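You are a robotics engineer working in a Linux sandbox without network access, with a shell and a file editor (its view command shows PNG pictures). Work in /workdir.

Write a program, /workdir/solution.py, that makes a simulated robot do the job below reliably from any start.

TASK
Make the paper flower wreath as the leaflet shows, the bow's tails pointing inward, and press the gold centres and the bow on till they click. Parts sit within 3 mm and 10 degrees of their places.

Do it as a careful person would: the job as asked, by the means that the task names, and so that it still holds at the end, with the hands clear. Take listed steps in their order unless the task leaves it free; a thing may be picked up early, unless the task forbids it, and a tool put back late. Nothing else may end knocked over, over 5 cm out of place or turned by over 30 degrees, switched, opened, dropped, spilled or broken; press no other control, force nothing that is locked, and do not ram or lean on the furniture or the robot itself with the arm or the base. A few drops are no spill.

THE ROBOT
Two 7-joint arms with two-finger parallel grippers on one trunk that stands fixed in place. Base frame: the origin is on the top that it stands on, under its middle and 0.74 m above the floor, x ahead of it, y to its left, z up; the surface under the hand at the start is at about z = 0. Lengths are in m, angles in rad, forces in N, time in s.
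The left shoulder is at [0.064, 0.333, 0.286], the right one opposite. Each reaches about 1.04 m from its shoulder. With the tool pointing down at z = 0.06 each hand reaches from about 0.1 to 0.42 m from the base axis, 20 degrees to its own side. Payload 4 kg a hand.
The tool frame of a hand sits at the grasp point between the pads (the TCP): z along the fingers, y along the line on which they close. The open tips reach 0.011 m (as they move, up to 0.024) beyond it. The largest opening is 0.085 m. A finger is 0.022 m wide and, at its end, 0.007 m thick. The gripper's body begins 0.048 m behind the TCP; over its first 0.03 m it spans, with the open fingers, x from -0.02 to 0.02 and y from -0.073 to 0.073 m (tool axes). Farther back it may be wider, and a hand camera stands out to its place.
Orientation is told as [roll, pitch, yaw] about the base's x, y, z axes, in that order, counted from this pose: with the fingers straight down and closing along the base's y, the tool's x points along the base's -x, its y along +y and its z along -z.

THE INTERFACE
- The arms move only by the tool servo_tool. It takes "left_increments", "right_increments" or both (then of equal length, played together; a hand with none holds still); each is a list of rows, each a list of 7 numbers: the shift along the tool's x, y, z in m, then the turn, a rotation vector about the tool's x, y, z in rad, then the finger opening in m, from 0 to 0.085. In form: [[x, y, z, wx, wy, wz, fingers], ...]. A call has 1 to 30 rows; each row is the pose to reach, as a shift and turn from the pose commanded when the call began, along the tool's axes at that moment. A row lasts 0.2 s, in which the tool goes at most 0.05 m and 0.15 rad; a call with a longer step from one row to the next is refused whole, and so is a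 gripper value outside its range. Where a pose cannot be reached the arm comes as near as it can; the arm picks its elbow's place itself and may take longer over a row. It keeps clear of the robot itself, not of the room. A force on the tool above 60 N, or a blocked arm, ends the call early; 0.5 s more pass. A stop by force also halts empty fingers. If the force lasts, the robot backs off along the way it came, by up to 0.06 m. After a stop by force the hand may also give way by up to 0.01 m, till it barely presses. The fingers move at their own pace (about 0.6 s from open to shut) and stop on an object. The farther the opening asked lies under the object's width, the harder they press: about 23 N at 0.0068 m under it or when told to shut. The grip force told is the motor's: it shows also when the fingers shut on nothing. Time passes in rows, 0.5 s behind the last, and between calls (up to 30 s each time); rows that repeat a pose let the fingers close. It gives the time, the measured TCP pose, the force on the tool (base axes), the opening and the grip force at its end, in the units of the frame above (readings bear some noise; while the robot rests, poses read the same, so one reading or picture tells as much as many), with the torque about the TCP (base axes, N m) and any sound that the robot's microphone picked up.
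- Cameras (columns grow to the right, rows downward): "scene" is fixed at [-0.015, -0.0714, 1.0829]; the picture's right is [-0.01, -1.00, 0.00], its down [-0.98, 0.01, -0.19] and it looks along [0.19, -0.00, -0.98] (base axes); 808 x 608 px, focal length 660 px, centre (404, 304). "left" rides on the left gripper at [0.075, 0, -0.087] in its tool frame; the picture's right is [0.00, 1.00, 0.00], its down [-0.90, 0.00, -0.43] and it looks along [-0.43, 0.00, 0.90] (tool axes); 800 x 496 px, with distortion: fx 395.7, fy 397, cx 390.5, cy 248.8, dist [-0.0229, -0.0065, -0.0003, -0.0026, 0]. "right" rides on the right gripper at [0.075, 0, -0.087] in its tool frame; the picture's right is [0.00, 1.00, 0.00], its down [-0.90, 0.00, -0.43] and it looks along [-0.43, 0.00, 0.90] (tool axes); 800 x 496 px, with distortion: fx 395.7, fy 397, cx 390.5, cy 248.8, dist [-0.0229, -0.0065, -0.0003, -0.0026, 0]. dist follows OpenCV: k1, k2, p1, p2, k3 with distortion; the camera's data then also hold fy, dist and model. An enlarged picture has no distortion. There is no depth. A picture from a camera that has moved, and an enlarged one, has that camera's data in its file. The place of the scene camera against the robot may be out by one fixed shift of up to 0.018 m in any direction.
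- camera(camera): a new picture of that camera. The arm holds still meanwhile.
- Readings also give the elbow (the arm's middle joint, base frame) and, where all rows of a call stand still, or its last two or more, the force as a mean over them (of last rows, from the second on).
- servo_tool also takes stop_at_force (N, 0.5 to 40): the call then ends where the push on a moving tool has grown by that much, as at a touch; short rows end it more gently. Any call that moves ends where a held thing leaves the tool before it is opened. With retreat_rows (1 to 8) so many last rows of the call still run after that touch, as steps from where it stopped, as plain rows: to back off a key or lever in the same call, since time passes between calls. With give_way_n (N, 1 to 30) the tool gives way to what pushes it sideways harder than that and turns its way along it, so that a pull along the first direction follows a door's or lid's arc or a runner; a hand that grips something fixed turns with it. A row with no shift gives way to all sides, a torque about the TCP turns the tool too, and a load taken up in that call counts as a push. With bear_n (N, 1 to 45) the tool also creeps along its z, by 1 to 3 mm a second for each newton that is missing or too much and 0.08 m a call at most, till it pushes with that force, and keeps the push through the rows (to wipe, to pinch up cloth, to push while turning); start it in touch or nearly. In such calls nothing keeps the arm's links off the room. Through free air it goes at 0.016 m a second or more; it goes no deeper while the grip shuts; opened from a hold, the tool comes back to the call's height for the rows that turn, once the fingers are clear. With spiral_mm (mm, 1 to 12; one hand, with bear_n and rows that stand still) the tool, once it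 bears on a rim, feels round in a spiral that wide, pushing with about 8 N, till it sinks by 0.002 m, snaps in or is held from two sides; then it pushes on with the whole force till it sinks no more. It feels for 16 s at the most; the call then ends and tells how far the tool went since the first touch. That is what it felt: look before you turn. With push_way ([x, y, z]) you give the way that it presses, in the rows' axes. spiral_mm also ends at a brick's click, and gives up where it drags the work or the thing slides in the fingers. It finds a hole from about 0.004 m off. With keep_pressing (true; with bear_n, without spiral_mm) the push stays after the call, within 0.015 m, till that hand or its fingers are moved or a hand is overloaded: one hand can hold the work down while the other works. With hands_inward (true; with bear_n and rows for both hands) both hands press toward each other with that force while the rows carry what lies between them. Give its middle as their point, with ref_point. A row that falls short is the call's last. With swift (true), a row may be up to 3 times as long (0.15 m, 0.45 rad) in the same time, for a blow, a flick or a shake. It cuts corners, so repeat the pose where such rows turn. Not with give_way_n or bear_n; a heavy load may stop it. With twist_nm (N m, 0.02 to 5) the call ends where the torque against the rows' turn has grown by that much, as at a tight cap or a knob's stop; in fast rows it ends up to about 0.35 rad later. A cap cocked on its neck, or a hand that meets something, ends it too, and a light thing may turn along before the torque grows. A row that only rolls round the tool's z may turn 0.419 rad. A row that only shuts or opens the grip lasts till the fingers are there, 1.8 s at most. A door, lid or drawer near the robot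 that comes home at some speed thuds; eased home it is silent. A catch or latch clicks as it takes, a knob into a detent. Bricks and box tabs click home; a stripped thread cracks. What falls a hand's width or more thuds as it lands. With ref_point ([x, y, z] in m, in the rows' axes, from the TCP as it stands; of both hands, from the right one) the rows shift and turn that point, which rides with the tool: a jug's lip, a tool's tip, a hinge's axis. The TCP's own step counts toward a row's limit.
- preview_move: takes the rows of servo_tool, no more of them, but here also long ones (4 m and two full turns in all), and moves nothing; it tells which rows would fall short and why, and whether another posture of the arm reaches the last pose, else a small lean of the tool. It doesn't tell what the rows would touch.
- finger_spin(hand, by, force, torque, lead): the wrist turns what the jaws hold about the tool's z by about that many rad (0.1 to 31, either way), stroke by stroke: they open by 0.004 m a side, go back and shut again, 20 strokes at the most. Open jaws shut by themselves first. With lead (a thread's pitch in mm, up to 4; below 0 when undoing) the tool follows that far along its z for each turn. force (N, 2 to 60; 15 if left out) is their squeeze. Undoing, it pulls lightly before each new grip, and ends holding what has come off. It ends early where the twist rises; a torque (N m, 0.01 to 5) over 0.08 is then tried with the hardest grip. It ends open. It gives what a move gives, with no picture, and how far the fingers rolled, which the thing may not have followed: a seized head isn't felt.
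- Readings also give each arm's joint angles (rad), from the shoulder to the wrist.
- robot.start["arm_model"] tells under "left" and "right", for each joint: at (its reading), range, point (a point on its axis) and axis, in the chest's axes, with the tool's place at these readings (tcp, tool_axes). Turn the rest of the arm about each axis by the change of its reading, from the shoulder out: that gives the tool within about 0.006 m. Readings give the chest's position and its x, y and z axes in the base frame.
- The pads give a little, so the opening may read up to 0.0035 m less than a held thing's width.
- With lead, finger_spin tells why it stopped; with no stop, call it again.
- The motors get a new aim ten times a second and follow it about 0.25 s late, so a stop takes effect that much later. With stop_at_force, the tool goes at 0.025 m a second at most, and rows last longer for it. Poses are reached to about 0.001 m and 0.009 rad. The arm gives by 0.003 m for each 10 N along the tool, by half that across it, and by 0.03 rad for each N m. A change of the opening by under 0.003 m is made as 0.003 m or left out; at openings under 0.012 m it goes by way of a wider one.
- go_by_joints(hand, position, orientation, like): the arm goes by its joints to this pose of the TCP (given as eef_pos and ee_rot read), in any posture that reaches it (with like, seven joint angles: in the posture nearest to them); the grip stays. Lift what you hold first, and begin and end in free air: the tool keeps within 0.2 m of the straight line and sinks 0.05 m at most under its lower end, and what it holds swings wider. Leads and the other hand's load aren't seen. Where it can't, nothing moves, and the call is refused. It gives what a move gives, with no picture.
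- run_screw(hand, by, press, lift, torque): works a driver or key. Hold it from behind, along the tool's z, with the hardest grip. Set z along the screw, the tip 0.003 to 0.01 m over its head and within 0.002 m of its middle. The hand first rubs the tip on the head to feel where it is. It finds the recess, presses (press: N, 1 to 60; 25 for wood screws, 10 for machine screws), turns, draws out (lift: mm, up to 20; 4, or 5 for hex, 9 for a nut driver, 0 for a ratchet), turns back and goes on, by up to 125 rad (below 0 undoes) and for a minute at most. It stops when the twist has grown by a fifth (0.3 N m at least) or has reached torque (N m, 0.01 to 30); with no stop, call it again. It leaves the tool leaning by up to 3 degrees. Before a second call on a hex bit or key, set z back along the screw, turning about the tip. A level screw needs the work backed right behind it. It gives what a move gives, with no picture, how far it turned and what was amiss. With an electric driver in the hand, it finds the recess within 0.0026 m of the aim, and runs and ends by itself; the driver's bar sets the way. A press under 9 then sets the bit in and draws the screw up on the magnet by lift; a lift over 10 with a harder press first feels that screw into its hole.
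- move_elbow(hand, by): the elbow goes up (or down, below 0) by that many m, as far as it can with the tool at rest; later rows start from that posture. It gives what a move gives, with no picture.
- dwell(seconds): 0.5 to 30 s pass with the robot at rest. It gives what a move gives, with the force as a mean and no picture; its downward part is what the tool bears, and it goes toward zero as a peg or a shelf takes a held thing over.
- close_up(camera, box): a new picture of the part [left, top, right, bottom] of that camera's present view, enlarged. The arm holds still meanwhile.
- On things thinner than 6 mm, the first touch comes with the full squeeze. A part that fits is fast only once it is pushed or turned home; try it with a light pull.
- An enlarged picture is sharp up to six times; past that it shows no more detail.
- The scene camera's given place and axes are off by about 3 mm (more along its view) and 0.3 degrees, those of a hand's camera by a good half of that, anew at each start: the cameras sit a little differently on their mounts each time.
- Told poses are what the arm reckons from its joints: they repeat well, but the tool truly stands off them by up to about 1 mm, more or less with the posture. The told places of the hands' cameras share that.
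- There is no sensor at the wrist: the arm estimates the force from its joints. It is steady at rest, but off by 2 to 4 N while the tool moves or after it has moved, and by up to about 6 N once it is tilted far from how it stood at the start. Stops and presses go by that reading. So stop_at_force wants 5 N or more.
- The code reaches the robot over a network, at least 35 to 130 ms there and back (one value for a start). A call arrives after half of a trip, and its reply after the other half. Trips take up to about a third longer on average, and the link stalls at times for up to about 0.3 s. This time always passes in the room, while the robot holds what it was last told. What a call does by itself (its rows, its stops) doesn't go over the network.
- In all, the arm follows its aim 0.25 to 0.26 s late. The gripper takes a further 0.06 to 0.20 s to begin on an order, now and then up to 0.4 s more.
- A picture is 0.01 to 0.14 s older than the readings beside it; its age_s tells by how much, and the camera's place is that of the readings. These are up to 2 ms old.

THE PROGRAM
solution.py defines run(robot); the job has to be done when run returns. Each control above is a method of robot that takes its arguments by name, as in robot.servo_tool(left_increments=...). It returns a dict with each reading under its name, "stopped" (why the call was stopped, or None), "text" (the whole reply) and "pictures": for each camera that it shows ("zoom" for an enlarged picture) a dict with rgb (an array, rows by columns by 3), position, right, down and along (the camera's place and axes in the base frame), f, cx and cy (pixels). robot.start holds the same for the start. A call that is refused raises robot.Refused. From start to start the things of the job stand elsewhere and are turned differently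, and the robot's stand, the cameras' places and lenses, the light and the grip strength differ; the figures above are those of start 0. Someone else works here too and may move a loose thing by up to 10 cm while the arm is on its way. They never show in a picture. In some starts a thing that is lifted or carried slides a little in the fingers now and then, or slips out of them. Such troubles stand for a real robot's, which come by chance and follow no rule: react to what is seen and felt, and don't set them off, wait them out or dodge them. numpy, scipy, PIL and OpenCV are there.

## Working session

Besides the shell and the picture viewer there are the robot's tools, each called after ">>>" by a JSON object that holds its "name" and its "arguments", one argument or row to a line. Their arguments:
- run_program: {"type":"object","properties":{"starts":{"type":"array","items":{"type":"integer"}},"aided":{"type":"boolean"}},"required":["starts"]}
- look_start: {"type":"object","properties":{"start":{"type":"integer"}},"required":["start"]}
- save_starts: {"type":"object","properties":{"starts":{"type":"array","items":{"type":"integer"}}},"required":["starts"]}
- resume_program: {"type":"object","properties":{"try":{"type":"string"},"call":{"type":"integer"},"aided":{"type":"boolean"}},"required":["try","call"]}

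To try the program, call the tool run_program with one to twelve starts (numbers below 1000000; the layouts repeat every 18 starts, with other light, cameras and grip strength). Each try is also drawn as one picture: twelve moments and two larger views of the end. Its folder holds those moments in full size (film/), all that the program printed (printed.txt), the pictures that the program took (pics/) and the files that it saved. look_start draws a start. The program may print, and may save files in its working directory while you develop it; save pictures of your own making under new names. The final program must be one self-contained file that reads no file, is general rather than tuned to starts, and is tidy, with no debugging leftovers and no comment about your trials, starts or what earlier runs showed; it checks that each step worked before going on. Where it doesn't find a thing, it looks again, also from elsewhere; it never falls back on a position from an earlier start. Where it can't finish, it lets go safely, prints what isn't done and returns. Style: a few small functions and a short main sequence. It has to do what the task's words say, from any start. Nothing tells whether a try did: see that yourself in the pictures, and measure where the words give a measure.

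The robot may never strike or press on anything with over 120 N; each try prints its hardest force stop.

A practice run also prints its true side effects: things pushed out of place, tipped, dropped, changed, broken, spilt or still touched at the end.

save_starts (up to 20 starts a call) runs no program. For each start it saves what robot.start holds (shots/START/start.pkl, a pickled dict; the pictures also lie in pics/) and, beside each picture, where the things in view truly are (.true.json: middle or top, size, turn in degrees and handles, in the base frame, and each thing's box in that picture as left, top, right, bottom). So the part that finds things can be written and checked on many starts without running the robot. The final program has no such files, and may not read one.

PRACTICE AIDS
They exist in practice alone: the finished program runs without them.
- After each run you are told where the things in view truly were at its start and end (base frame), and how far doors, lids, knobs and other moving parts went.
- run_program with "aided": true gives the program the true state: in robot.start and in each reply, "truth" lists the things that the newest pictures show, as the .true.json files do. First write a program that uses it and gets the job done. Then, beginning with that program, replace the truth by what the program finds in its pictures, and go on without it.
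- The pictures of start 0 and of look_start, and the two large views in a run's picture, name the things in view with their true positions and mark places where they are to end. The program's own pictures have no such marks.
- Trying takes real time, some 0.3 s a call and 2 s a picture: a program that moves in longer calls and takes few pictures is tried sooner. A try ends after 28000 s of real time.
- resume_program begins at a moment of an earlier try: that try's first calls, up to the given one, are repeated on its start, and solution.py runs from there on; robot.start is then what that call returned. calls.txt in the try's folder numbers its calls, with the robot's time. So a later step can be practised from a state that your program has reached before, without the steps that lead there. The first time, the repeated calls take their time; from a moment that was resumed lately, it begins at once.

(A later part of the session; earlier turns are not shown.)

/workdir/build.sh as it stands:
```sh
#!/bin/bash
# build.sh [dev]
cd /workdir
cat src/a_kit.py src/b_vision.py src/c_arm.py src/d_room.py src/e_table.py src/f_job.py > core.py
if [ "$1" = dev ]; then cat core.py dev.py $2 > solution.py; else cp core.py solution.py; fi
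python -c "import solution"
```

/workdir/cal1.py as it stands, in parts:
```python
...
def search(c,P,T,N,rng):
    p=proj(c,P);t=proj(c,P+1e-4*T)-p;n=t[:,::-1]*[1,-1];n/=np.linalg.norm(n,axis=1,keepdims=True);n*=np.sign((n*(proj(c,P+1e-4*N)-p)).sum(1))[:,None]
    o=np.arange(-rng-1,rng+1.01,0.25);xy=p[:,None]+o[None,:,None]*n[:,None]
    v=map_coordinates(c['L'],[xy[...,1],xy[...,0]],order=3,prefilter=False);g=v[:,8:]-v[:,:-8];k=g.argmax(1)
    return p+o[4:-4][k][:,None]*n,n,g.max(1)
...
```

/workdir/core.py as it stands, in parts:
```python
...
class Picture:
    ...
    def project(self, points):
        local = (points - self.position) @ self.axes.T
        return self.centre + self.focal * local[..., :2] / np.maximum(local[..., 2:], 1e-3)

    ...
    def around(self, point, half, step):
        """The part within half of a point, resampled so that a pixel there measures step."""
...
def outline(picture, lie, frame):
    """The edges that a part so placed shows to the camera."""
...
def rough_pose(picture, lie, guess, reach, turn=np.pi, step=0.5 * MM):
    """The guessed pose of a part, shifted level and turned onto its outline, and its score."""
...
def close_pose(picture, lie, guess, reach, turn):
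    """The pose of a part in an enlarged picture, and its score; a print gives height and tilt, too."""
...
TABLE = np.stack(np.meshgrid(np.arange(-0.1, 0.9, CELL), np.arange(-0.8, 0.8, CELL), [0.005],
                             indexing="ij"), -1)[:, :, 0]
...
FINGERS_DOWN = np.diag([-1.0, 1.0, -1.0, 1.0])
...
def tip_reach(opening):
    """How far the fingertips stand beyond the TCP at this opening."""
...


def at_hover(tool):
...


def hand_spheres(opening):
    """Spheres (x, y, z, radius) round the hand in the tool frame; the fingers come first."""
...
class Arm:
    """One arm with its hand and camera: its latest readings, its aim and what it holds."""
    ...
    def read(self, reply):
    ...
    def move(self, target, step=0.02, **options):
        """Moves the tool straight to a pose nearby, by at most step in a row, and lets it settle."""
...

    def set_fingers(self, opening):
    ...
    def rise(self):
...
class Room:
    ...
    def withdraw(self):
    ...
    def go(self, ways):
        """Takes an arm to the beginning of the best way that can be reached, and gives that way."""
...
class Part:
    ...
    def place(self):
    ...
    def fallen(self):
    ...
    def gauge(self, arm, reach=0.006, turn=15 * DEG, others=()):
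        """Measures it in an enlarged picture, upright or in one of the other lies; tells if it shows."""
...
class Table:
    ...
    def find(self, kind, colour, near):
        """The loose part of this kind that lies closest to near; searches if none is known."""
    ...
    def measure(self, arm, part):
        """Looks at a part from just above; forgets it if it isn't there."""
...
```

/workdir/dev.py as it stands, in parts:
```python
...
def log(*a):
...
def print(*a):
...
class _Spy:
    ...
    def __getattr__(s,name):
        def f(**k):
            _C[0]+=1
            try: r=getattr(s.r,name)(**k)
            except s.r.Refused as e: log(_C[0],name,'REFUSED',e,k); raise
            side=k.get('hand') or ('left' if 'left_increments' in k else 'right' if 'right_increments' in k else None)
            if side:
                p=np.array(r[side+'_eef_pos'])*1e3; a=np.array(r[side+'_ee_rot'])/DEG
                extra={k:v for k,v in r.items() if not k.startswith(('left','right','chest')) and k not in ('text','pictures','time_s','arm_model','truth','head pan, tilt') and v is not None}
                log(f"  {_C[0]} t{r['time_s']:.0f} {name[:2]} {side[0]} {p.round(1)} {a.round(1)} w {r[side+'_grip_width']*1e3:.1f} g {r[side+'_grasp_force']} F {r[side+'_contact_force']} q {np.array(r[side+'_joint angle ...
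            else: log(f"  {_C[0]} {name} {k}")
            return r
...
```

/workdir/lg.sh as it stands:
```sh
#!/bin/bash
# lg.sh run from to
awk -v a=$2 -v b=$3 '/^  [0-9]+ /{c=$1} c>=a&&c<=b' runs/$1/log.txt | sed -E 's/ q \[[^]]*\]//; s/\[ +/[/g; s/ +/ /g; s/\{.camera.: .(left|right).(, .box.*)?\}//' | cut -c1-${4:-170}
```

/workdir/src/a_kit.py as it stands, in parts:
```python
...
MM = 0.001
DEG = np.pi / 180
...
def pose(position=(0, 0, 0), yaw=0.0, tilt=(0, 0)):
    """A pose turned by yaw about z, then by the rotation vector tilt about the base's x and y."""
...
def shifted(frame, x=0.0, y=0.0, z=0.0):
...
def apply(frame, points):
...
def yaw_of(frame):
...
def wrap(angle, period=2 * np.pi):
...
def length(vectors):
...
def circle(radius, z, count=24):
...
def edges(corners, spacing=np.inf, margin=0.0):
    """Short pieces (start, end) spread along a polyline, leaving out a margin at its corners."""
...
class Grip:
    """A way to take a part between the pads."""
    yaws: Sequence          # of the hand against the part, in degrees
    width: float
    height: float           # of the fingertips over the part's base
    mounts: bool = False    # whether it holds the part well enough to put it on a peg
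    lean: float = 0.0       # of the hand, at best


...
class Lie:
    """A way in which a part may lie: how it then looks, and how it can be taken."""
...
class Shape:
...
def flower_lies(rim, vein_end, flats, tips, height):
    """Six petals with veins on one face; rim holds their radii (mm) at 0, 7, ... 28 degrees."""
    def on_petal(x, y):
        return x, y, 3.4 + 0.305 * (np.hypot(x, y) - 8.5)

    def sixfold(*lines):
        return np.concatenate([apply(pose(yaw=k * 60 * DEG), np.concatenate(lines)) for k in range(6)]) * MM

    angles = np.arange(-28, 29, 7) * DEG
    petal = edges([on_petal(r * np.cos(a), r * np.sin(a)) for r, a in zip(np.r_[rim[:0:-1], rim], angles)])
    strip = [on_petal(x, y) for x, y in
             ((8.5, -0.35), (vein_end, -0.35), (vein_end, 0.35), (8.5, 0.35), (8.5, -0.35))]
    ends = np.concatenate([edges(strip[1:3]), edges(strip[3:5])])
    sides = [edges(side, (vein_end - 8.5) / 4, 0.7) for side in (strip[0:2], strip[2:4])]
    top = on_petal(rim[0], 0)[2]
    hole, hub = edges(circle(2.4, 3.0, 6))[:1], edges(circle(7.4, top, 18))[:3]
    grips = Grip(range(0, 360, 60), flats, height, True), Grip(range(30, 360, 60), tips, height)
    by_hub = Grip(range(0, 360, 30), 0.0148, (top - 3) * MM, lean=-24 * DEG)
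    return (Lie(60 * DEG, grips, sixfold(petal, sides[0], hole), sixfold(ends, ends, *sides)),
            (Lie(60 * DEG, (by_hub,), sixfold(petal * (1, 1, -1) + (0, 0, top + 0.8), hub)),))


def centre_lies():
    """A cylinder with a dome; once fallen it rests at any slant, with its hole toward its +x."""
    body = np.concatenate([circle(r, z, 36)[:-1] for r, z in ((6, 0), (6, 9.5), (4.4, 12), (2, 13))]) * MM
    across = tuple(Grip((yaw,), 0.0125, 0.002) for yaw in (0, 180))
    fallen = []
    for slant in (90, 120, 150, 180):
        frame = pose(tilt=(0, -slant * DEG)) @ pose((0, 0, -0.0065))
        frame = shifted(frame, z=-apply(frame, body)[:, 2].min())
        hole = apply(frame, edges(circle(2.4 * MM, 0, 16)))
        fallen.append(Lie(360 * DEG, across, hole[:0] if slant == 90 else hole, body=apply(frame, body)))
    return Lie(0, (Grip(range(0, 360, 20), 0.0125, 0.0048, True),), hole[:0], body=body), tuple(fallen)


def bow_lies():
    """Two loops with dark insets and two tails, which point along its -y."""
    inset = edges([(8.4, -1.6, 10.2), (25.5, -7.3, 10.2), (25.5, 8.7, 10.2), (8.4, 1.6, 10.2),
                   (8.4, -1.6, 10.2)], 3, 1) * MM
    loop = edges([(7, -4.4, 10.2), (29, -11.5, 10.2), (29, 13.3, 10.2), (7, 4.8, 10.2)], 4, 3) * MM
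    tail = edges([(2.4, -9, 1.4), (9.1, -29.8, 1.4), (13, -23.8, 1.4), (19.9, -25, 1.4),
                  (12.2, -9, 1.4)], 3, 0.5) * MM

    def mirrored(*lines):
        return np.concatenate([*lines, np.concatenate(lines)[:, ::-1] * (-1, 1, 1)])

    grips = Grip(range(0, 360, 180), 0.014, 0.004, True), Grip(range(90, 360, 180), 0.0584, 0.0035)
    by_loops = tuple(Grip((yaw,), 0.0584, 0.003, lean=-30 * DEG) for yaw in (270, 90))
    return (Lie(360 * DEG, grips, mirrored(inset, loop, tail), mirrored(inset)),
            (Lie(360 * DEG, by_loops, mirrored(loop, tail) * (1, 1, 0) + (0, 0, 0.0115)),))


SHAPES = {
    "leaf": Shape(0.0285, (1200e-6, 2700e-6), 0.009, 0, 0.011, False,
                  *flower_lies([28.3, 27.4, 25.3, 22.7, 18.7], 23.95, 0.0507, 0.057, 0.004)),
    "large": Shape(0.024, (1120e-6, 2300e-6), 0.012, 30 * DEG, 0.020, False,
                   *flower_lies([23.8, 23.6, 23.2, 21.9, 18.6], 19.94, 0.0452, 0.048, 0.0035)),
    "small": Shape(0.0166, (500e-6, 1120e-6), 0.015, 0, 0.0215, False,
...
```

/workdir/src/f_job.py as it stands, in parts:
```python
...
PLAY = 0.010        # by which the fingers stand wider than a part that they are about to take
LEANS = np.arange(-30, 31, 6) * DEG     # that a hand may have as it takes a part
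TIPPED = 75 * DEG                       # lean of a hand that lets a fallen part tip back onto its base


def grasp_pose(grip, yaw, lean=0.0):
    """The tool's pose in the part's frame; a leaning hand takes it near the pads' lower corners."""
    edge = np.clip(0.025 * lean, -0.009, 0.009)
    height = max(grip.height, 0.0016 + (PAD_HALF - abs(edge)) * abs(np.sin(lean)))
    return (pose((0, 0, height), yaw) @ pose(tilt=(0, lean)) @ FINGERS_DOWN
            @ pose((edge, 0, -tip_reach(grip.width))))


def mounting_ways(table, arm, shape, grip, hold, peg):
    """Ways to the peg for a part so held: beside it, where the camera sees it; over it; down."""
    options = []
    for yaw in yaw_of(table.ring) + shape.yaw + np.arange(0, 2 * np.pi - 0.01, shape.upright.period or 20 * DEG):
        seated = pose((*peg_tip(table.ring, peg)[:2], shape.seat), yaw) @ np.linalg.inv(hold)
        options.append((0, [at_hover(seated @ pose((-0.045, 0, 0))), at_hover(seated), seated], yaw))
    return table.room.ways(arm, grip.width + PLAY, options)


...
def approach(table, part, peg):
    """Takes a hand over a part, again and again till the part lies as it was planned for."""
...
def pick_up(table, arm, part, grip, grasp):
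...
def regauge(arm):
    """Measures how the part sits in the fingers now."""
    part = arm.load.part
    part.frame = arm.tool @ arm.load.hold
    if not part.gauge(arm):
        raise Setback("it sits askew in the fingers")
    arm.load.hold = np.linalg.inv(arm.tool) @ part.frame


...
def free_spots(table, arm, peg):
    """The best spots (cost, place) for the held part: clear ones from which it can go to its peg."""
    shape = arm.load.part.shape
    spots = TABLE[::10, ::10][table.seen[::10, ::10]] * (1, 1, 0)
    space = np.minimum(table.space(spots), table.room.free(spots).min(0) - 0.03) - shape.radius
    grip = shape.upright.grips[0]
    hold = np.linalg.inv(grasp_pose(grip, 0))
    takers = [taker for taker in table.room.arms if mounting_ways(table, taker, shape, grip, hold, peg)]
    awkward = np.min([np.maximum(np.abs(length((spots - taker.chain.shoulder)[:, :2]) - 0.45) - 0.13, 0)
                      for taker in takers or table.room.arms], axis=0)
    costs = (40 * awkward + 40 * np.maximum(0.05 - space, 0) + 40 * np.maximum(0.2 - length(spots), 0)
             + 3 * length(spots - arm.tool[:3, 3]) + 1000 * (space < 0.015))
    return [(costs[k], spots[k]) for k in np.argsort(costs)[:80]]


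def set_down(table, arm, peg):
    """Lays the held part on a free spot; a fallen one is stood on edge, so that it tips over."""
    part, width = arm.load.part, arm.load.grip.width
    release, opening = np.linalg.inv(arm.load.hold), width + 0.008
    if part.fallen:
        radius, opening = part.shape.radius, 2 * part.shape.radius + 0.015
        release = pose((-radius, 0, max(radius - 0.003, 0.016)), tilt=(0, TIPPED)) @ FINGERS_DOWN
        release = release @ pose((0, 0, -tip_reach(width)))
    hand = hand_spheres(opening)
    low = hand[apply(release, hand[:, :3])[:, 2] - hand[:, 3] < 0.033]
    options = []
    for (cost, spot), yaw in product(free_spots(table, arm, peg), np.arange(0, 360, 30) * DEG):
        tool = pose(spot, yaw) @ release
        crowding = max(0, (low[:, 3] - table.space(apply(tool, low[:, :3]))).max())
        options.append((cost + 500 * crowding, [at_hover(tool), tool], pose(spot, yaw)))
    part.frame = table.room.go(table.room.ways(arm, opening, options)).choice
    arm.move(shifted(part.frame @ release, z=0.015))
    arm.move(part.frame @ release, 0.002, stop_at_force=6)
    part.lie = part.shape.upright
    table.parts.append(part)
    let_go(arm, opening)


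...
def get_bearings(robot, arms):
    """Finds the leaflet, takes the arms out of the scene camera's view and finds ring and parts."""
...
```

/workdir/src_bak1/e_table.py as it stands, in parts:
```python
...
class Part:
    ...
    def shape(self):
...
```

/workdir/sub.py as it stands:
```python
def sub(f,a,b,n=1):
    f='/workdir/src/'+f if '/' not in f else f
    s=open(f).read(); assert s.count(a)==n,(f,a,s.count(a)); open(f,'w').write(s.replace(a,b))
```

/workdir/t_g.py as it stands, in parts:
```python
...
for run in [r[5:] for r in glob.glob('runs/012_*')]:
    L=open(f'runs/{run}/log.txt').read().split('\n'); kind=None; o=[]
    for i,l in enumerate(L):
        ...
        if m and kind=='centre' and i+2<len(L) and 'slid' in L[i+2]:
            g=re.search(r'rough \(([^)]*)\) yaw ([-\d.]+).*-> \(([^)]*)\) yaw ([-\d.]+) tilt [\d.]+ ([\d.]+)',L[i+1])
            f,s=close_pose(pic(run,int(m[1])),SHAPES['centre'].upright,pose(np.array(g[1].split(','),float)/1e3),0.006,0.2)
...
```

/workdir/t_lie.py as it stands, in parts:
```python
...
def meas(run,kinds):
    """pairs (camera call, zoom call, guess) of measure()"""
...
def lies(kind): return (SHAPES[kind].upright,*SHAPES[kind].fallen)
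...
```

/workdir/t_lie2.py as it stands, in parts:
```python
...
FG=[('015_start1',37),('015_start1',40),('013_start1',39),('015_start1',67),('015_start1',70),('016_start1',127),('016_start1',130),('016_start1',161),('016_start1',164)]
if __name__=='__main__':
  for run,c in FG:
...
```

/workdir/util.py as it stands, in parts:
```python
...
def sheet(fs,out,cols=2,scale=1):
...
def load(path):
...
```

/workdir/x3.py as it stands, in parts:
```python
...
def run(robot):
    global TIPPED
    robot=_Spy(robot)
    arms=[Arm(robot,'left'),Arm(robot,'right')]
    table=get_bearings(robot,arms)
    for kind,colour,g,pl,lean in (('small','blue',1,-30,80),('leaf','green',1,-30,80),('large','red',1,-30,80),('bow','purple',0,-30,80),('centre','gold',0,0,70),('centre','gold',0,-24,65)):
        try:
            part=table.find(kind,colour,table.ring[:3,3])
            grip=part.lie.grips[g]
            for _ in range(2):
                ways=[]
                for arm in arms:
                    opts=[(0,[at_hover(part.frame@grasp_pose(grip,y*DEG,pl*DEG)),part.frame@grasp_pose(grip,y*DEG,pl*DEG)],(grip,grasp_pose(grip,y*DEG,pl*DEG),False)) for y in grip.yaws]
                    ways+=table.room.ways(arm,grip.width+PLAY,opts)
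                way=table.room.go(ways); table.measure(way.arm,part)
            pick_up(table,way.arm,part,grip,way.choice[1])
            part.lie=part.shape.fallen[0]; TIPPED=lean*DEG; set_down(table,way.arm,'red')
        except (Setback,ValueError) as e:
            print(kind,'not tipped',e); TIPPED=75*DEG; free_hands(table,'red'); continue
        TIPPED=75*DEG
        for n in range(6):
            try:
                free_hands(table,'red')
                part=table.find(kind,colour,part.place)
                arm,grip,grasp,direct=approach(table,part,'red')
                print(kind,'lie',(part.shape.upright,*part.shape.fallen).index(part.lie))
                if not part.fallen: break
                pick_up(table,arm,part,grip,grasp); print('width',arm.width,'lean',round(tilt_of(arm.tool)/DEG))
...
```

```bash
cd /workdir && ls runs/017_start1/d00[4-5]*close* runs/017_start1/d01[45]*close* runs/017_start4/d0*close[1-9]* | head -40; ./lg.sh 017_start1 148 154 150 | grep "rough\|close"; ./lg.sh 017_start4 95 105 150 | grep "rough\|close\|go"; ./lg.sh 017_start4 136 150 150 | grep "rough\|close\|go\| se "
```

```text
runs/017_start1/d0045_close0.jpg
runs/017_start1/d0045_close62.jpg
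runs/017_start1/d0053_close0.jpg
runs/017_start1/d0053_close61.jpg
runs/017_start1/d0149_close0.jpg
runs/017_start1/d0149_close62.jpg
runs/017_start1/d0154_close0.jpg
runs/017_start4/d0016_close100.jpg
runs/017_start4/d0019_close100.jpg
runs/017_start4/d0036_close74.jpg
runs/017_start4/d0044_close70.jpg
runs/017_start4/d0062_close100.jpg
runs/017_start4/d0065_close100.jpg
runs/017_start4/d0073_close100.jpg
runs/017_start4/d0076_close100.jpg
runs/017_start4/d0097_close61.jpg
runs/017_start4/d0112_close100.jpg
runs/017_start4/d0115_close100.jpg
runs/017_start4/d0121_close100.jpg
runs/017_start4/d0124_close98.jpg
runs/017_start4/d0141_close67.jpg
runs/017_start4/d0146_close61.jpg
runs/017_start4/d0167_close100.jpg
runs/017_start4/d0170_close100.jpg
runs/017_start4/d0176_close100.jpg
runs/017_start4/d0179_close100.jpg
 rough (300.0,160.0,0.0) yaw -120.0 tilt 0.0 -> (306.0,162.5,0.0) yaw -90.0 tilt 0.0 0.41
 149 close_up 
 rough (306.0,162.5,0.0) yaw -90.0 tilt 0.0 -> (306.2,162.7,0.0) yaw -90.0 tilt 0.0 0.37
 rough (306.0,162.5,0.0) yaw -90.0 tilt 0.0 -> (302.7,162.7,0.0) yaw -90.0 tilt 0.0 0.63
 rough (302.7,162.7,0.0) yaw -90.0 tilt 0.0 -> (303.0,162.3,0.0) yaw -90.0 tilt 0.0 0.56
 154 close_up 
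 rough (303.0,162.3,0.0) yaw -90.0 tilt 0.0 -> (307.3,165.1,0.0) yaw -90.0 tilt 0.0 0.21
 rough (303.0,162.3,0.0) yaw -90.0 tilt 0.0 -> (302.8,162.6,0.0) yaw -90.0 tilt 0.0 0.55
 95 t219 go l [-100.8 -160.5 74.6] [0.3 0.1 -59.8] w 60.8 g 0.0 F [0.4, 1.3, -0.8] 
 rough (-100.0,-160.0,0.0) yaw 0.0 tilt 0.0 -> (-104.7,-158.9,0.0) yaw 30.0 tilt 0.0 0.4
 97 close_up 
 rough (-104.7,-158.9,0.0) yaw 30.0 tilt 0.0 -> (-104.9,-158.4,0.0) yaw 30.0 tilt 0.0 0.38
 rough (-104.7,-158.9,0.0) yaw 30.0 tilt 0.0 -> (-103.2,-161.5,0.0) yaw 30.0 tilt 0.0 0.62
 98 t224 go l [342.3 -4.6 260.3] [-1.4 -9.1 61.3] w 60.8 g 0.0 F [-1.3, 0.5, -0.4] 
 99 t227 go l [360. 328.8 420.2] [0.1 0. 179.9] w 60.8 g 0.1 F [-0.6, 0.8, -0.2] 
 102 t234 go l [287.8 -48.5 261.1] [10.7 -10.4 172.2] w 24.7 g 0.1 F [0.6, 0.8, -1.5] 
 103 t236 go l [-102. -161.3 74.6] [0.1 -24. 179.9] w 24.7 g 0.1 F [0.3, 0.7, -0.6] 
 rough (-103.2,-161.5,0.0) yaw 30.0 tilt 0.0 -> (-103.8,-161.0,0.0) yaw 30.0 tilt 0.0 0.6
 105 close_up 
 rough (-103.8,-161.0,0.0) yaw 30.0 tilt 0.0 -> (-98.7,-161.1,0.0) yaw 30.0 tilt 0.0 0.19
 rough (-103.8,-161.0,0.0) yaw 30.0 tilt 0.0 -> (-103.8,-161.3,0.0) yaw 30.0 tilt 0.0 0.53
 136 t305 go l [321.1 196.8 236.5] [-53.2 -20.2 -66.9] w 63.1 g 0.0 F [0.2, -1.4, -2.4] 
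 137 t310 go l [360.2 328.5 420.1] [0. 0. 180.] w 63.1 g 0.1 F [-0.6, -0.9, -0.4] 
 138 t311 se r [359.9 -328.3 420. ] [-0.1 0.1 -179.8] w 55.1 g 0.0 F [0.8, 0.1, 1.3] 
 139 t314 go r [299.6 120.2 75.1] [0.1 0. -120. ] w 55.1 g 0.1 F [0.4, -1.5, 0.6] 
 rough (300.0,120.0,0.0) yaw 60.0 tilt 0.0 -> (298.7,118.8,0.0) yaw 90.0 tilt 0.0 0.46
 141 close_up 
 rough (298.7,118.8,0.0) yaw 90.0 tilt 0.0 -> (299.1,118.9,0.0) yaw 93.0 tilt 0.0 0.49
 rough (298.7,118.8,0.0) yaw 90.0 tilt 0.0 -> (297.3,115.8,0.0) yaw 93.0 tilt 0.0 0.67
 142 t317 se r [299.9 120.3 75.5] [0. 0.1 -120.1] w 25.1 g 0.1 F [0.9, -1.6, 0.4] 
 143 t318 go r [318.6 120.8 110.4] [0. 0.1 -122.4] w 25.1 g 0.1 F [0.4, 0.0, 0.9] 
 144 t321 go r [298.8 116.3 75.2] [0. -23.9 -147. ] w 25.1 g 0.0 F [1.2, -1.1, 1.1] 
 rough (330.0,-26.0,0.0) yaw 0.0 tilt 0.0 -> (333.7,-27.5,0.0) yaw 0.0 tilt 0.0 0.26
 rough (297.3,115.8,0.0) yaw 93.0 tilt 0.0 -> (297.2,115.8,0.0) yaw 93.0 tilt 0.0 0.66
 146 close_up 
 rough (297.2,115.8,0.0) yaw 93.0 tilt 0.0 -> (301.5,118.5,0.0) yaw 93.0 tilt 0.0 0.33
 rough (297.2,115.8,0.0) yaw 93.0 tilt 0.0 -> (297.6,115.7,0.0) yaw 93.0 tilt 0.0 0.62
 147 t323 se r [299.2 116.7 50.9] [0. -23.9 -147. ] w 25.1 g 0.1 F [-0.4, -1.6, 2.5] 
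 148 t325 se r [298.9 116.6 31. ] [0. -23.9 -147. ] w 25.1 g 0.1 F [0.0, -0.1, 2.3] 
 149 t327 se r [298.9 116.8 31.3] [0. -23.9 -147. ] w 13.3 g 3.0 F [0.2, 0.5, 2.8] 
 150 t329 se r [299.1 116.8 75.1] [0. -23.9 -147. ] w 12.9 g 3.0 F [0.9, -1.0, 1.0] 
```

```bash
cd /workdir && cat > t_v.py <<'EOF'
from t_lie2 import *
FF=[('017_start4',36,'small'),('017_start4',44,'small'),('017_start4',141,'large'),('017_start4',146,'large'),('017_start4',97,'leaf'),('017_start4',105,'leaf'),('017_start1',149,'leaf'),('017_start1',154,'leaf')]
def lastrough(run,c):
    L=open(f'runs/{run}/log.txt').read().split('\n'); i=[i for i,l in enumerate(L) if l.startswith(f'  {c} close_up')][0]
    g=re.search(r'-> \(([^)]*)\) yaw ([-\d.]+)',L[i+3]); return pose(np.array(g[1].split(','),float)/1e3,float(g[2])*DEG)
if __name__=='__main__':
  ims=[]
  for run,c,k in FF:
    p=pic(run,c); lie=SHAPES[k].fallen[0]; g,s=rough_pose(p,lie,lastrough(run,c),0.003,6*DEG,0.25*MM); r=SHAPES[k].radius+0.004; v=p.around(g[:3,3]+(0,0,0.003),r,r/190); im=np.clip(1.4*(np.exp(v.log)-8),0,255).astype(np.uint8)[...,::-1].copy()
    for a in v.project(outline(p,lie,g)[:,0]): cv2.circle(im,tuple(np.round(a*16).astype(int).tolist()),18,(0,255,255),-1,cv2.LINE_AA,4)
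    cv2.putText(im,f'{c} {s:.2f}',(3,14),0,0.5,(255,255,0)); ims.append(im)
  sheet(ims,'v/a.png',4)
EOF
python t_v.py
```

```text
(no output)
```

View /workdir/v/a.png

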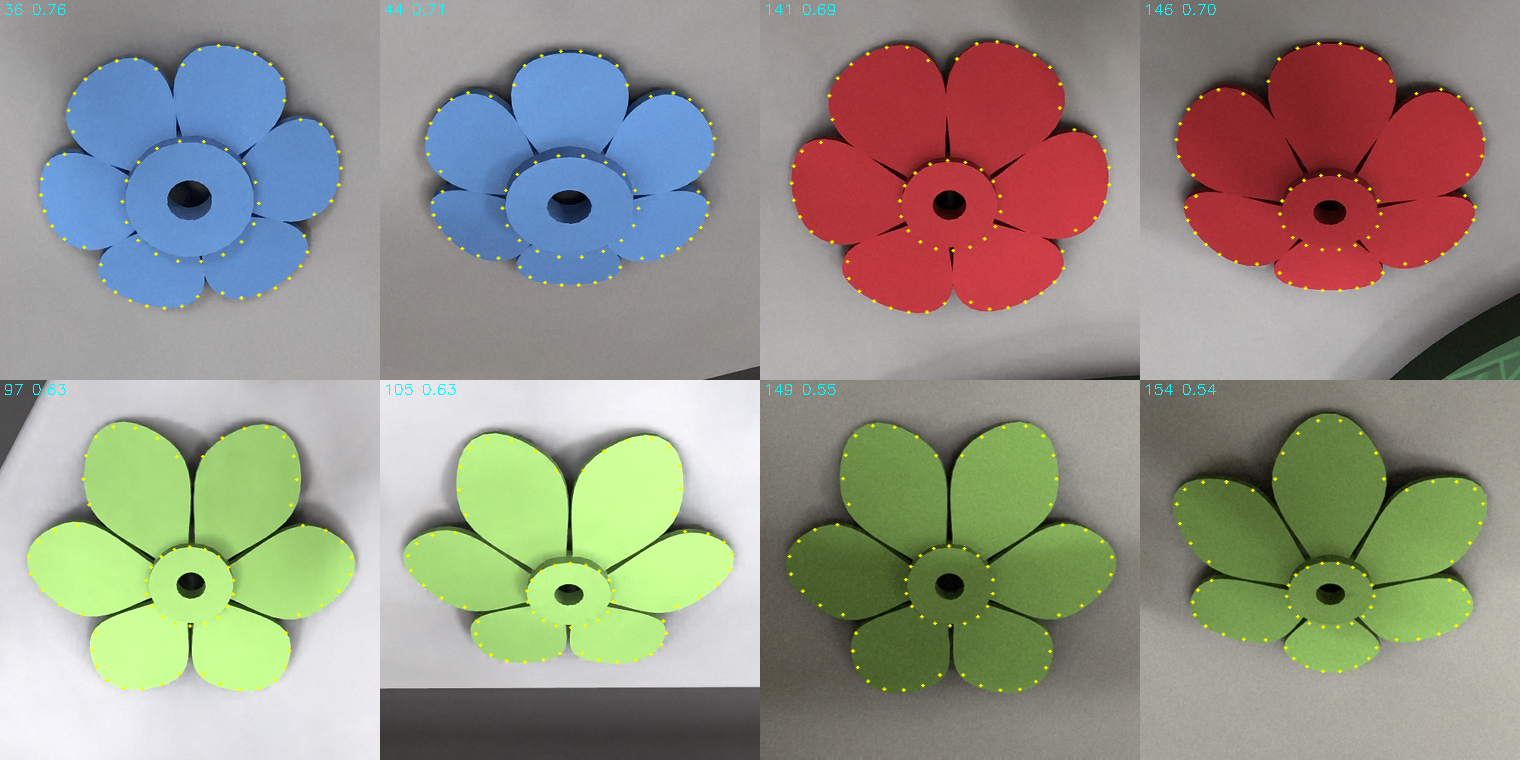

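```bash
cd /workdir && python - <<'EOF'
from sub import sub
sub('a_kit.py','''    lean: float = 0.0       # of the hand, at best
''','''    edge: float = 0.0       # how far the part is from the middle of the pads
    lean: float = 0.0       # of the hand as it takes the part, at best
    tipped: float = 0.0     # lean of the hand at which a fallen part tips back onto its base
''')
sub('a_kit.py','''    hole, hub = edges(circle(2.4, 3.0, 6))[:1], edges(circle(7.4, top, 18))[:3]
''','''    hole = edges(circle(2.4, 0, 18))[:3]
''')
sub('a_kit.py','''    by_hub = Grip(range(0, 360, 30), 0.0148, (top - 3) * MM, lean=-24 * DEG)
    return (Lie(60 * DEG, grips, sixfold(petal, sides[0], hole), sixfold(ends, ends, *sides)),
            (Lie(60 * DEG, (by_hub,), sixfold(petal * (1, 1, -1) + (0, 0, top + 0.8), hub)),))
''','''    by_hub = Grip(range(0, 360, 30), 0.0135, (top - 2.3) * MM, lean=-12 * DEG, tipped=82 * DEG)
    return (Lie(60 * DEG, grips, sixfold(petal, sides[0], hole[:1] + (0, 0, 3)), sixfold(ends, ends, *sides)),
            (Lie(60 * DEG, (by_hub,), sixfold(petal - (0, 0, 0.8), hole) * (1, 1, -1) + (0, 0, top * MM)),))
''')
sub('a_kit.py',"Grip((yaw,), 0.0125, 0.002)","Grip((yaw,), 0.0125, 0.002, edge=0.006, tipped=70 * DEG)")
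sub('a_kit.py',"Grip((yaw,), 0.0584, 0.003, lean=-30 * DEG)","Grip((yaw,), 0.0584, 0.003, lean=-30 * DEG, tipped=78 * DEG)")
sub('f_job.py',"TIPPED = 75 * DEG                       # lean of a hand that lets a fallen part tip back onto its base\n","")
sub('f_job.py',"edge = np.clip(0.025 * lean, -0.009, 0.009)","edge = np.clip(grip.edge + 0.02 * lean, -0.006, 0.006)")
sub('f_job.py','''def mounting_ways(''','''def tipping_pose(load):
    """The tool's pose, against the spot where a fallen part is to land, that stands it on edge."""
    radius, middle = load.part.shape.radius, apply(load.hold, (0, 0, 0.005))
    tool = pose((-radius, 0, radius + 0.003), tilt=(0, load.grip.tipped)) @ FINGERS_DOWN @ pose(-middle)
    hand = hand_spheres(load.grip.width)
    return shifted(tool, z=max(0, (hand[:, 3] + 0.001 - apply(tool, hand[:, :3])[:, 2]).max()))


def mounting_ways(''')
sub('f_job.py','''    part, width = arm.load.part, arm.load.grip.width
    release, opening = np.linalg.inv(arm.load.hold), width + 0.008
    if part.fallen:
        radius, opening = part.shape.radius, 2 * part.shape.radius + 0.015
        release = pose((-radius, 0, max(radius - 0.003, 0.016)), tilt=(0, TIPPED)) @ FINGERS_DOWN
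        release = release @ pose((0, 0, -tip_reach(width)))
''','''    part = arm.load.part
    if part.fallen:
        release, opening = tipping_pose(arm.load), 2 * part.shape.radius + 0.015
    else:
        release, opening = np.linalg.inv(arm.load.hold), arm.load.grip.width + 0.008
''')
sub('f_job.py',"arm.move(part.frame @ release, 0.002, stop_at_force=6)","arm.move(part.frame @ release, 0.002, stop_at_force=8)")
sub('f_job.py','''    spots = TABLE[::10, ::10][table.seen[::10, ::10]] * (1, 1, 0)
''','''    spots = TABLE[::10, ::10][table.seen[::10, ::10]] * (1, 1, 0)
    spots = spots[(spots[:, 0] > 0.06) & (length(spots - table.ring[:3, 3]) < 0.45)]
''')
s=open('x3.py').read()
s=s.replace("    global TIPPED\n","    from dataclasses import replace\n").replace("TIPPED=lean*DEG; ","way.arm.load.grip=replace(grip,tipped=lean*DEG); ").replace(" TIPPED=75*DEG;","").replace("        TIPPED=75*DEG\n","")
s=s.replace("('centre','gold',0,-24,65))","('centre','gold',0,-24,65),('centre','gold',0,0,80))")
open('x3.py','w').write(s)
EOF
./build.sh dev x3.py; python - <<'EOF'
from t_v import *
for run,c,k in FF:
    p=pic(run,c); print(k,[round(close_pose(p,l,lastrough(run,c),0.004,np.pi)[1],2) for l in lies(k)])
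for kind,c,g,s in meas('012_start9',('small','leaf','large')): print(kind,[round(close_pose(pic('012_start9',c),l,g,0.004,np.pi)[1],2) for l in lies(kind)])
EOF
```

```text
small [np.float64(0.0), np.float64(0.83)]
small [np.float64(0.0), np.float64(0.8)]
large [np.float64(0.0), np.float64(0.85)]
large [np.float64(0.0), np.float64(0.85)]
leaf [np.float64(0.0), np.float64(0.77)]
leaf [np.float64(0.0), np.float64(0.75)]
leaf [np.float64(0.0), np.float64(0.7)]
leaf [np.float64(0.0), np.float64(0.67)]
leaf [np.float64(1.0), np.float64(0.32)]
leaf [np.float64(1.0), np.float64(0.32)]
leaf [np.float64(1.0), np.float64(0.3)]
large [np.float64(1.0), np.float64(0.37)]
large [np.float64(1.0), np.float64(0.35)]
large [np.float64(1.0), np.float64(0.32)]
large [np.float64(1.0), np.float64(0.31)]
small [np.float64(1.0), np.float64(0.47)]
small [np.float64(1.0), np.float64(0.48)]
small [np.float64(1.0), np.float64(0.47)]
small [np.float64(1.0), np.float64(0.43)]
```

>>> {"name": "run_program", "arguments": {
  "starts": [1,4],
  "aided": true
}}

```text
start 1: the program ran to its end; ended at 906 s after 496 calls; force stops 0; side effects: none; picture: runs/018_start1/film.png
truly, at the start (base frame, m): wreath ring middle [0.32, -0.12, 0.012], turned -90.0 degrees; leaf rosette middle [0.131, -0.085, 0.005], turned 100.0 degrees; large white flower middle [0.075, -0.217, 0.004], turned -104.0 degrees; small white flower middle [0.486, 0.204, 0.003], turned 7.0 degrees; leaf rosette middle [0.464, -0.419, 0.005], turned 165.0 degrees; large red flower middle [0.4, -0.31, 0.004], turned 144.0 degrees; small red flower middle [0.149, -0.169, 0.003], turned 157.0 degrees; leaf rosette middle [0.155, 0.157, 0.005], turned -29.0 degrees; large blue flower middle [0.3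, -0.37, 0.004], turned -88.0 degrees; small blue flower middle [0.332, 0.19, 0.003], turned -18.0 degrees; gold flower centre middle [0.137, 0.012, 0.006], turned -137.0 degrees; gold flower centre middle [0.301, 0.056, 0.006], turned 156.0 degrees; gold flower centre middle [0.449, -0.133, 0.006], turned 77.0 degrees; purple paper bow middle [0.334, -0.485, 0.006], turned 23.0 degrees; wreath leaflet middle [0.58, -0.129, 0.133], turned -93.0 degrees
truly, at the end (base frame, m): 
[43] small lie 1
[47] small the part left the fingers
[59] small lie 1
[63] small the fingers did not close on it
[67] small it is not where it was seen
[75] small lie 1
[79] small the fingers did not close on it
[83] small lie 1
[87] small the fingers did not close on it
[91] small lie 1
[95] small the fingers did not close on it
[125] leaf lie 1
[129] leaf the part left the fingers
[137] leaf lie 0
[169] large lie 1
[173] large the part left the fingers
[185] large lie 1
[189] large the part left the fingers
[201] large lie 1
[205] large the part left the fingers
[217] large lie 1
[221] large the part left the fingers
[233] large lie 1
[237] width 0.0125 lean 12
[252] large it is not where it was seen
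[284] bow lie 1
[288] width 0.0569 lean 30
[303] bow it is not where it was seen
[358] bow it is nowhere to be seen
[378] bow it is not where it was seen
[424] bow it is nowhere to be seen
[435] bow it is not where it was seen
[439] centre not tipped it is not where it was seen
[443] centre not tipped it is not where it was seen
[471] centre it is not where it was seen
[477] centre lie 1
[481] width 0.0125 lean 0
[494] centre lie 0

start 4: the program crashed; ended at 441 s after 257 calls; force stops 0; side effects: wre bow is still touched; picture: runs/018_start4/film.png
truly, at the start (base frame, m): wreath ring middle [0.262, -0.013, 0.012], turned -90.0 degrees; leaf rosette middle [0.318, 0.398, 0.005], turned 153.0 degrees; large white flower middle [0.402, -0.009, 0.004], turned -87.0 degrees; small white flower middle [0.405, 0.078, 0.003], turned -87.0 degrees; leaf rosette middle [0.072, -0.102, 0.005], turned -33.0 degrees; large red flower middle [0.334, 0.148, 0.004], turned 54.0 degrees; small red flower middle [0.311, -0.148, 0.003], turned -1.0 degrees; leaf rosette middle [0.193, 0.362, 0.005], turned 60.0 degrees; large blue flower middle [0.438, -0.255, 0.004], turned -149.0 degrees; small blue flower middle [0.04, 0.192, 0.003], turned 134.0 degrees; gold flower centre middle [0.251, 0.221, 0.006], turned -75.0 degrees; gold flower centre middle [0.132, 0.182, 0.006], turned 109.0 degrees; gold flower centre middle [0.356, -0.18, 0.006], turned 100.0 degrees; purple paper bow middle [0.131, -0.214, 0.006], turned -133.0 degrees; wreath leaflet middle [0.551, 0.03, 0.133], turned -90.0 degrees
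truly, at the end (base frame, m): 
se on it
[61] small lie 1
[65] small the fingers did not close on it
[69] small lie 1
[73] small the fingers did not close on it
[77] small lie 1
[81] small the fingers did not close on it
[85] small lie 1
[89] small the fingers did not close on it
[122] leaf lie 1
[126] width 0.0129 lean 12
[143] leaf lie 0
[175] large lie 1
[179] large the fingers did not close on it
[183] large lie 1
[187] large the part left the fingers
[199] large lie 1
[203] large the part left the fingers
[215] large lie 1
[219] large the fingers did not close on it
[223] large lie 1
[227] large the part left the fingers
[239] large lie 1
[243] large the part left the fingers
[256] bow not tipped no arm can get there
Traceback (most recent call last):
  File "solution.py", line 1359, in run
    part.lie=part.shape.fallen[0]; way.arm.load.grip=replace(grip,tipped=lean*DEG); set_down(table,way.arm,'red')
                                                                                    ~~~~~~~~^^^^^^^^^^^^^^^^^^^^^
  File "solution.py", line 1128, in set_down
    part.frame = table.room.go(table.room.ways(arm, opening, options)).choice
                 ~~~~~~~~~~~~~^^^^^^^^^^^^^^^^^^^^^^^^^^^^^^^^^^^^^^^^
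  File "solution.py", line 1329, in _go2
    w=_go(s,ways); c=s.clearance(w.arm,w.joints,w.opening,s.other(w.arm).spheres())[:,:3].min(0)
  File "solution.py", line 845, in go
    raise Setback("no arm can get there")
<run_path>.Setback: no arm can get there

During handling of the above exception, another exception occurred:

Traceback (most recent call last):
  File "solution.py", line 1361, in run
    print(kind,'not tipped',e); free_hands(table,'red'); continue
                                ~~~~~~~~~~^^^^^^^^^^^^^
  File "solution.py", line 1220, in free_hands
    set_down(table, arm, peg)
    ~~~~~~~~^^^^^^^^^^^^^^^^^
  File "solution.py", line 1128, in set_down
    part.frame = table.room.go(table.room.ways(arm, opening, options)).choice
                 ~~~~~~~~~~~~~^^^^^^^^^^^^^^^^^^^^^^^^^^^^^^^^^^^^^^^^
  File "solution.py", line 1329, in _go2
    w=_go(s,ways); c=s.clearance(w.arm,w.joints,w.opening,s.other(w.arm).spheres())[:,:3].min(0)
  File "solution.py", line 845, in go
    raise Setback("no arm can get there")
<run_path>.Setback: no arm can get there
```

```bash
cd /workdir && cat > x4.py <<'EOF'

# experiment: hub grips
def run(robot):
    from dataclasses import replace
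    robot=_Spy(robot)
    arms=[Arm(robot,'left'),Arm(robot,'right')]
    table=get_bearings(robot,arms)
    for kind,colour in (('small','blue'),('large','red')):
        part=table.find(kind,colour,table.ring[:3,3]); grip=part.lie.grips[1]; pl=-30
        for _ in range(2):
            ways=[]
            for arm in arms:
                opts=[(0,[at_hover(part.frame@grasp_pose(grip,y*DEG,pl*DEG)),part.frame@grasp_pose(grip,y*DEG,pl*DEG)],(grip,grasp_pose(grip,y*DEG,pl*DEG),False)) for y in grip.yaws]
                ways+=table.room.ways(arm,grip.width+PLAY,opts)
            way=table.room.go(ways); table.measure(way.arm,part)
        pick_up(table,way.arm,part,grip,way.choice[1])
        part.lie=part.shape.fallen[0]; way.arm.load.grip=replace(grip,tipped=80*DEG); set_down(table,way.arm,'red')
        arm,grip,grasp,direct=approach(table,part,'red')
        y0=yaw_of(arm.tool@FINGERS_DOWN); top=grip.height+0.0023; print(kind,arm.side,part.fallen,'top',top)
        def at(yaw,lean,z,edge): return pose((*part.place[:2],z),yaw)@pose(tilt=(0,lean))@FINGERS_DOWN@pose((edge,0,-tip_reach(0.014)))
        def tipz(edge): return round(apply(arm.tool,(-edge,0,tip_reach(arm.width)))[2]*1e3,1)
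        def remeasure(dy):
            arm.set_fingers(0.03); arm.rise(); arm.move(at_hover(at(y0,0,0,0))); table.measure(arm,part)
            return y0+wrap(yaw_of(part.frame)+dy*DEG-y0,60*DEG)
        for dy in (0,30):
            y=remeasure(dy); out=[]
            for op in (0.0,0.016,0.020,0.026):
                arm.move(at(y,0,0.012,0),0.01); arm.set_fingers(op); arm.move(at(y,0,top-0.004 if op else top-0.002,0),0.002); out.append((op,tipz(0),arm.force[2]))
            arm.move(at(y,0,0.012,0),0.004); print('probe yaw',dy,out)
        for lean,edge,depth in ((0,0,2.5),(-12,-0.004,2.0),(-24,-0.008,1.8)):
            for dy in (0,30):
                for op in (0.0124,0.0112):
                    y=remeasure(dy); arm.set_fingers(0.020); T=at(y,lean*DEG,top-depth*MM,edge)
                    arm.move(shifted(T,z=0.01)); arm.move(T,0.003); z0=tipz(edge); arm.set_fingers(op); z1,w1=tipz(edge),arm.width
                    arm.move(shifted(T,z=0.012),0.004); w2=arm.width; 
                    if part.gauge(arm,0.012,3*DEG,part.shape.fallen): pass
                    r=robot.dwell(seconds=0.5); g=r[arm.side+'_grasp_force']
                    print(f'lean {lean} yaw {dy} op {op}: z {z0}->{z1} w {w1*1e3:.1f}->{w2*1e3:.1f} g {g}')
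                    arm.move(shifted(T,z=0.001),0.003); part.frame=pose((*T[:2,3],0)) if 0 else pose((*apply(T,(-edge,0,0.024))[:2],0),yaw_of(part.frame))
        arm.set_fingers(0.03); arm.rise()
    table.room.withdraw()
EOF
./build.sh dev x4.py
```

```text
(no output)
```

>>> {"name": "run_program", "arguments": {
  "starts": [1],
  "aided": true
}}

```text
start 1: the program crashed; ended at 401 s after 262 calls; force stops 0; side effects: none; picture: runs/019_start1/film.png
truly, at the start (base frame, m): wreath ring middle [0.32, -0.12, 0.012], turned -90.0 degrees; leaf rosette middle [0.131, -0.085, 0.005], turned 100.0 degrees; large white flower middle [0.075, -0.217, 0.004], turned -104.0 degrees; small white flower middle [0.486, 0.204, 0.003], turned 7.0 degrees; leaf rosette middle [0.464, -0.419, 0.005], turned 165.0 degrees; large red flower middle [0.4, -0.31, 0.004], turned 144.0 degrees; small red flower middle [0.149, -0.169, 0.003], turned 157.0 degrees; leaf rosette middle [0.155, 0.157, 0.005], turned -29.0 degrees; large blue flower middle [0.3, -0.37, 0.004], turned -88.0 degrees; small blue flower middle [0.332, 0.19, 0.003], turned -18.0 degrees; gold flower centre middle [0.137, 0.012, 0.006], turned -137.0 degrees; gold flower centre middle [0.301, 0.056, 0.006], turned 156.0 degrees; gold flower centre middle [0.449, -0.133, 0.006], turned 77.0 degrees; purple paper bow middle [0.334, -0.485, 0.006], turned 23.0 degrees; wreath leaflet middle [0.58, -0.129, 0.133], turned -93.0 degrees
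truly, at the end (base frame, m): wreath ring middle [0.32, -0.12, 0.012], turned -90.0 degrees; leaf rosette middle [0.131, -0.085, 0.005], turned 100.0 degrees; large white flower middle [0.075, -0.217, 0.004], turned -104.0 degrees; leaf rosette middle [0.464, -0.419, 0.005], turned 165.0 degrees; large red flower middle [0.212, 0.183, 0.004], turned -89.0 degrees; small red flower middle [0.149, -0.169, 0.003], turned 157.0 degrees; leaf rosette middle [0.155, 0.157, 0.005], turned -29.0 degrees; large blue flower middle [0.3, -0.37, 0.004], turned -88.0 degrees; small blue flower middle [0.422, 0.266, 0.003], turned -129.0 degrees; gold flower centre middle [0.137, 0.012, 0.006], turned -137.0 degrees; gold flower centre middle [0.301, 0.056, 0.006], turned 156.0 degrees; gold flower centre middle [0.449, -0.133, 0.006], turned 77.0 degrees; purple paper bow middle [0.334, -0.485, 0.006], turned 23.0 degrees; wreath leaflet middle [0.58, -0.129, 0.133], turned -93.0 degrees
[43] small left True top 0.0058705
[60] probe yaw 0 [(0.0, np.float64(5.6), np.float64(4.9)), (0.016, np.float64(3.7), np.float64(8.0)), (0.02, np.float64(3.1), np.float64(3.9)), (0.026, np.float64(2.6), np.float64(2.5))]
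[78] probe yaw 30 [(0.0, np.float64(5.8), np.float64(5.5)), (0.016, np.float64(3.4), np.float64(4.8)), (0.02, np.float64(2.6), np.float64(5.4)), (0.026, np.float64(2.3), np.float64(2.6))]
[90] lean 0 yaw 0 op 0.0124: z 3.7->5.7 w 12.1->12.1 g 0.0
[103] lean 0 yaw 0 op 0.0112: z 3.8->5.7 w 11.3->10.9 g 0.1
[116] lean 0 yaw 30 op 0.0124: z 3.3->5.2 w 12.1->12.1 g 0.0
[129] lean 0 yaw 30 op 0.0112: z 3.6->3.8 w 13.7->13.7 g 7.8
[142] lean -12 yaw 0 op 0.0124: z 4.1->4.5 w 13.3->12.1 g 0.1
[155] lean -12 yaw 0 op 0.0112: z 4.1->5.0 w 12.5->11.3 g 0.1
[168] lean -12 yaw 30 op 0.0124: z 4.2->4.6 w 12.9->12.5 g 0.1
[181] lean -12 yaw 30 op 0.0112: z 3.9->4.8 w 12.9->11.3 g 0.0
[194] lean -24 yaw 0 op 0.0124: z 4.6->4.7 w 12.9->12.9 g 1.0
[207] lean -24 yaw 0 op 0.0112: z 4.2->4.8 w 12.9->10.9 g 0.0
[220] lean -24 yaw 30 op 0.0124: z 4.4->4.9 w 12.9->12.9 g 0.3
[233] lean -24 yaw 30 op 0.0112: z 4.0->5.0 w 12.9->10.9 g 0.0
Traceback (most recent call last):
  File "solution.py", line 1358, in run
    arm,grip,grasp,direct=approach(table,part,'red')
                          ~~~~~~~~^^^^^^^^^^^^^^^^^^
  File "solution.py", line 1061, in approach
    table.measure(way.arm, part)
    ~~~~~~~~~~~~~^^^^^^^^^^^^^^^
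  File "solution.py", line 983, in measure
    raise Setback("it is not where it was seen")
<run_path>.Setback: it is not where it was seen
```

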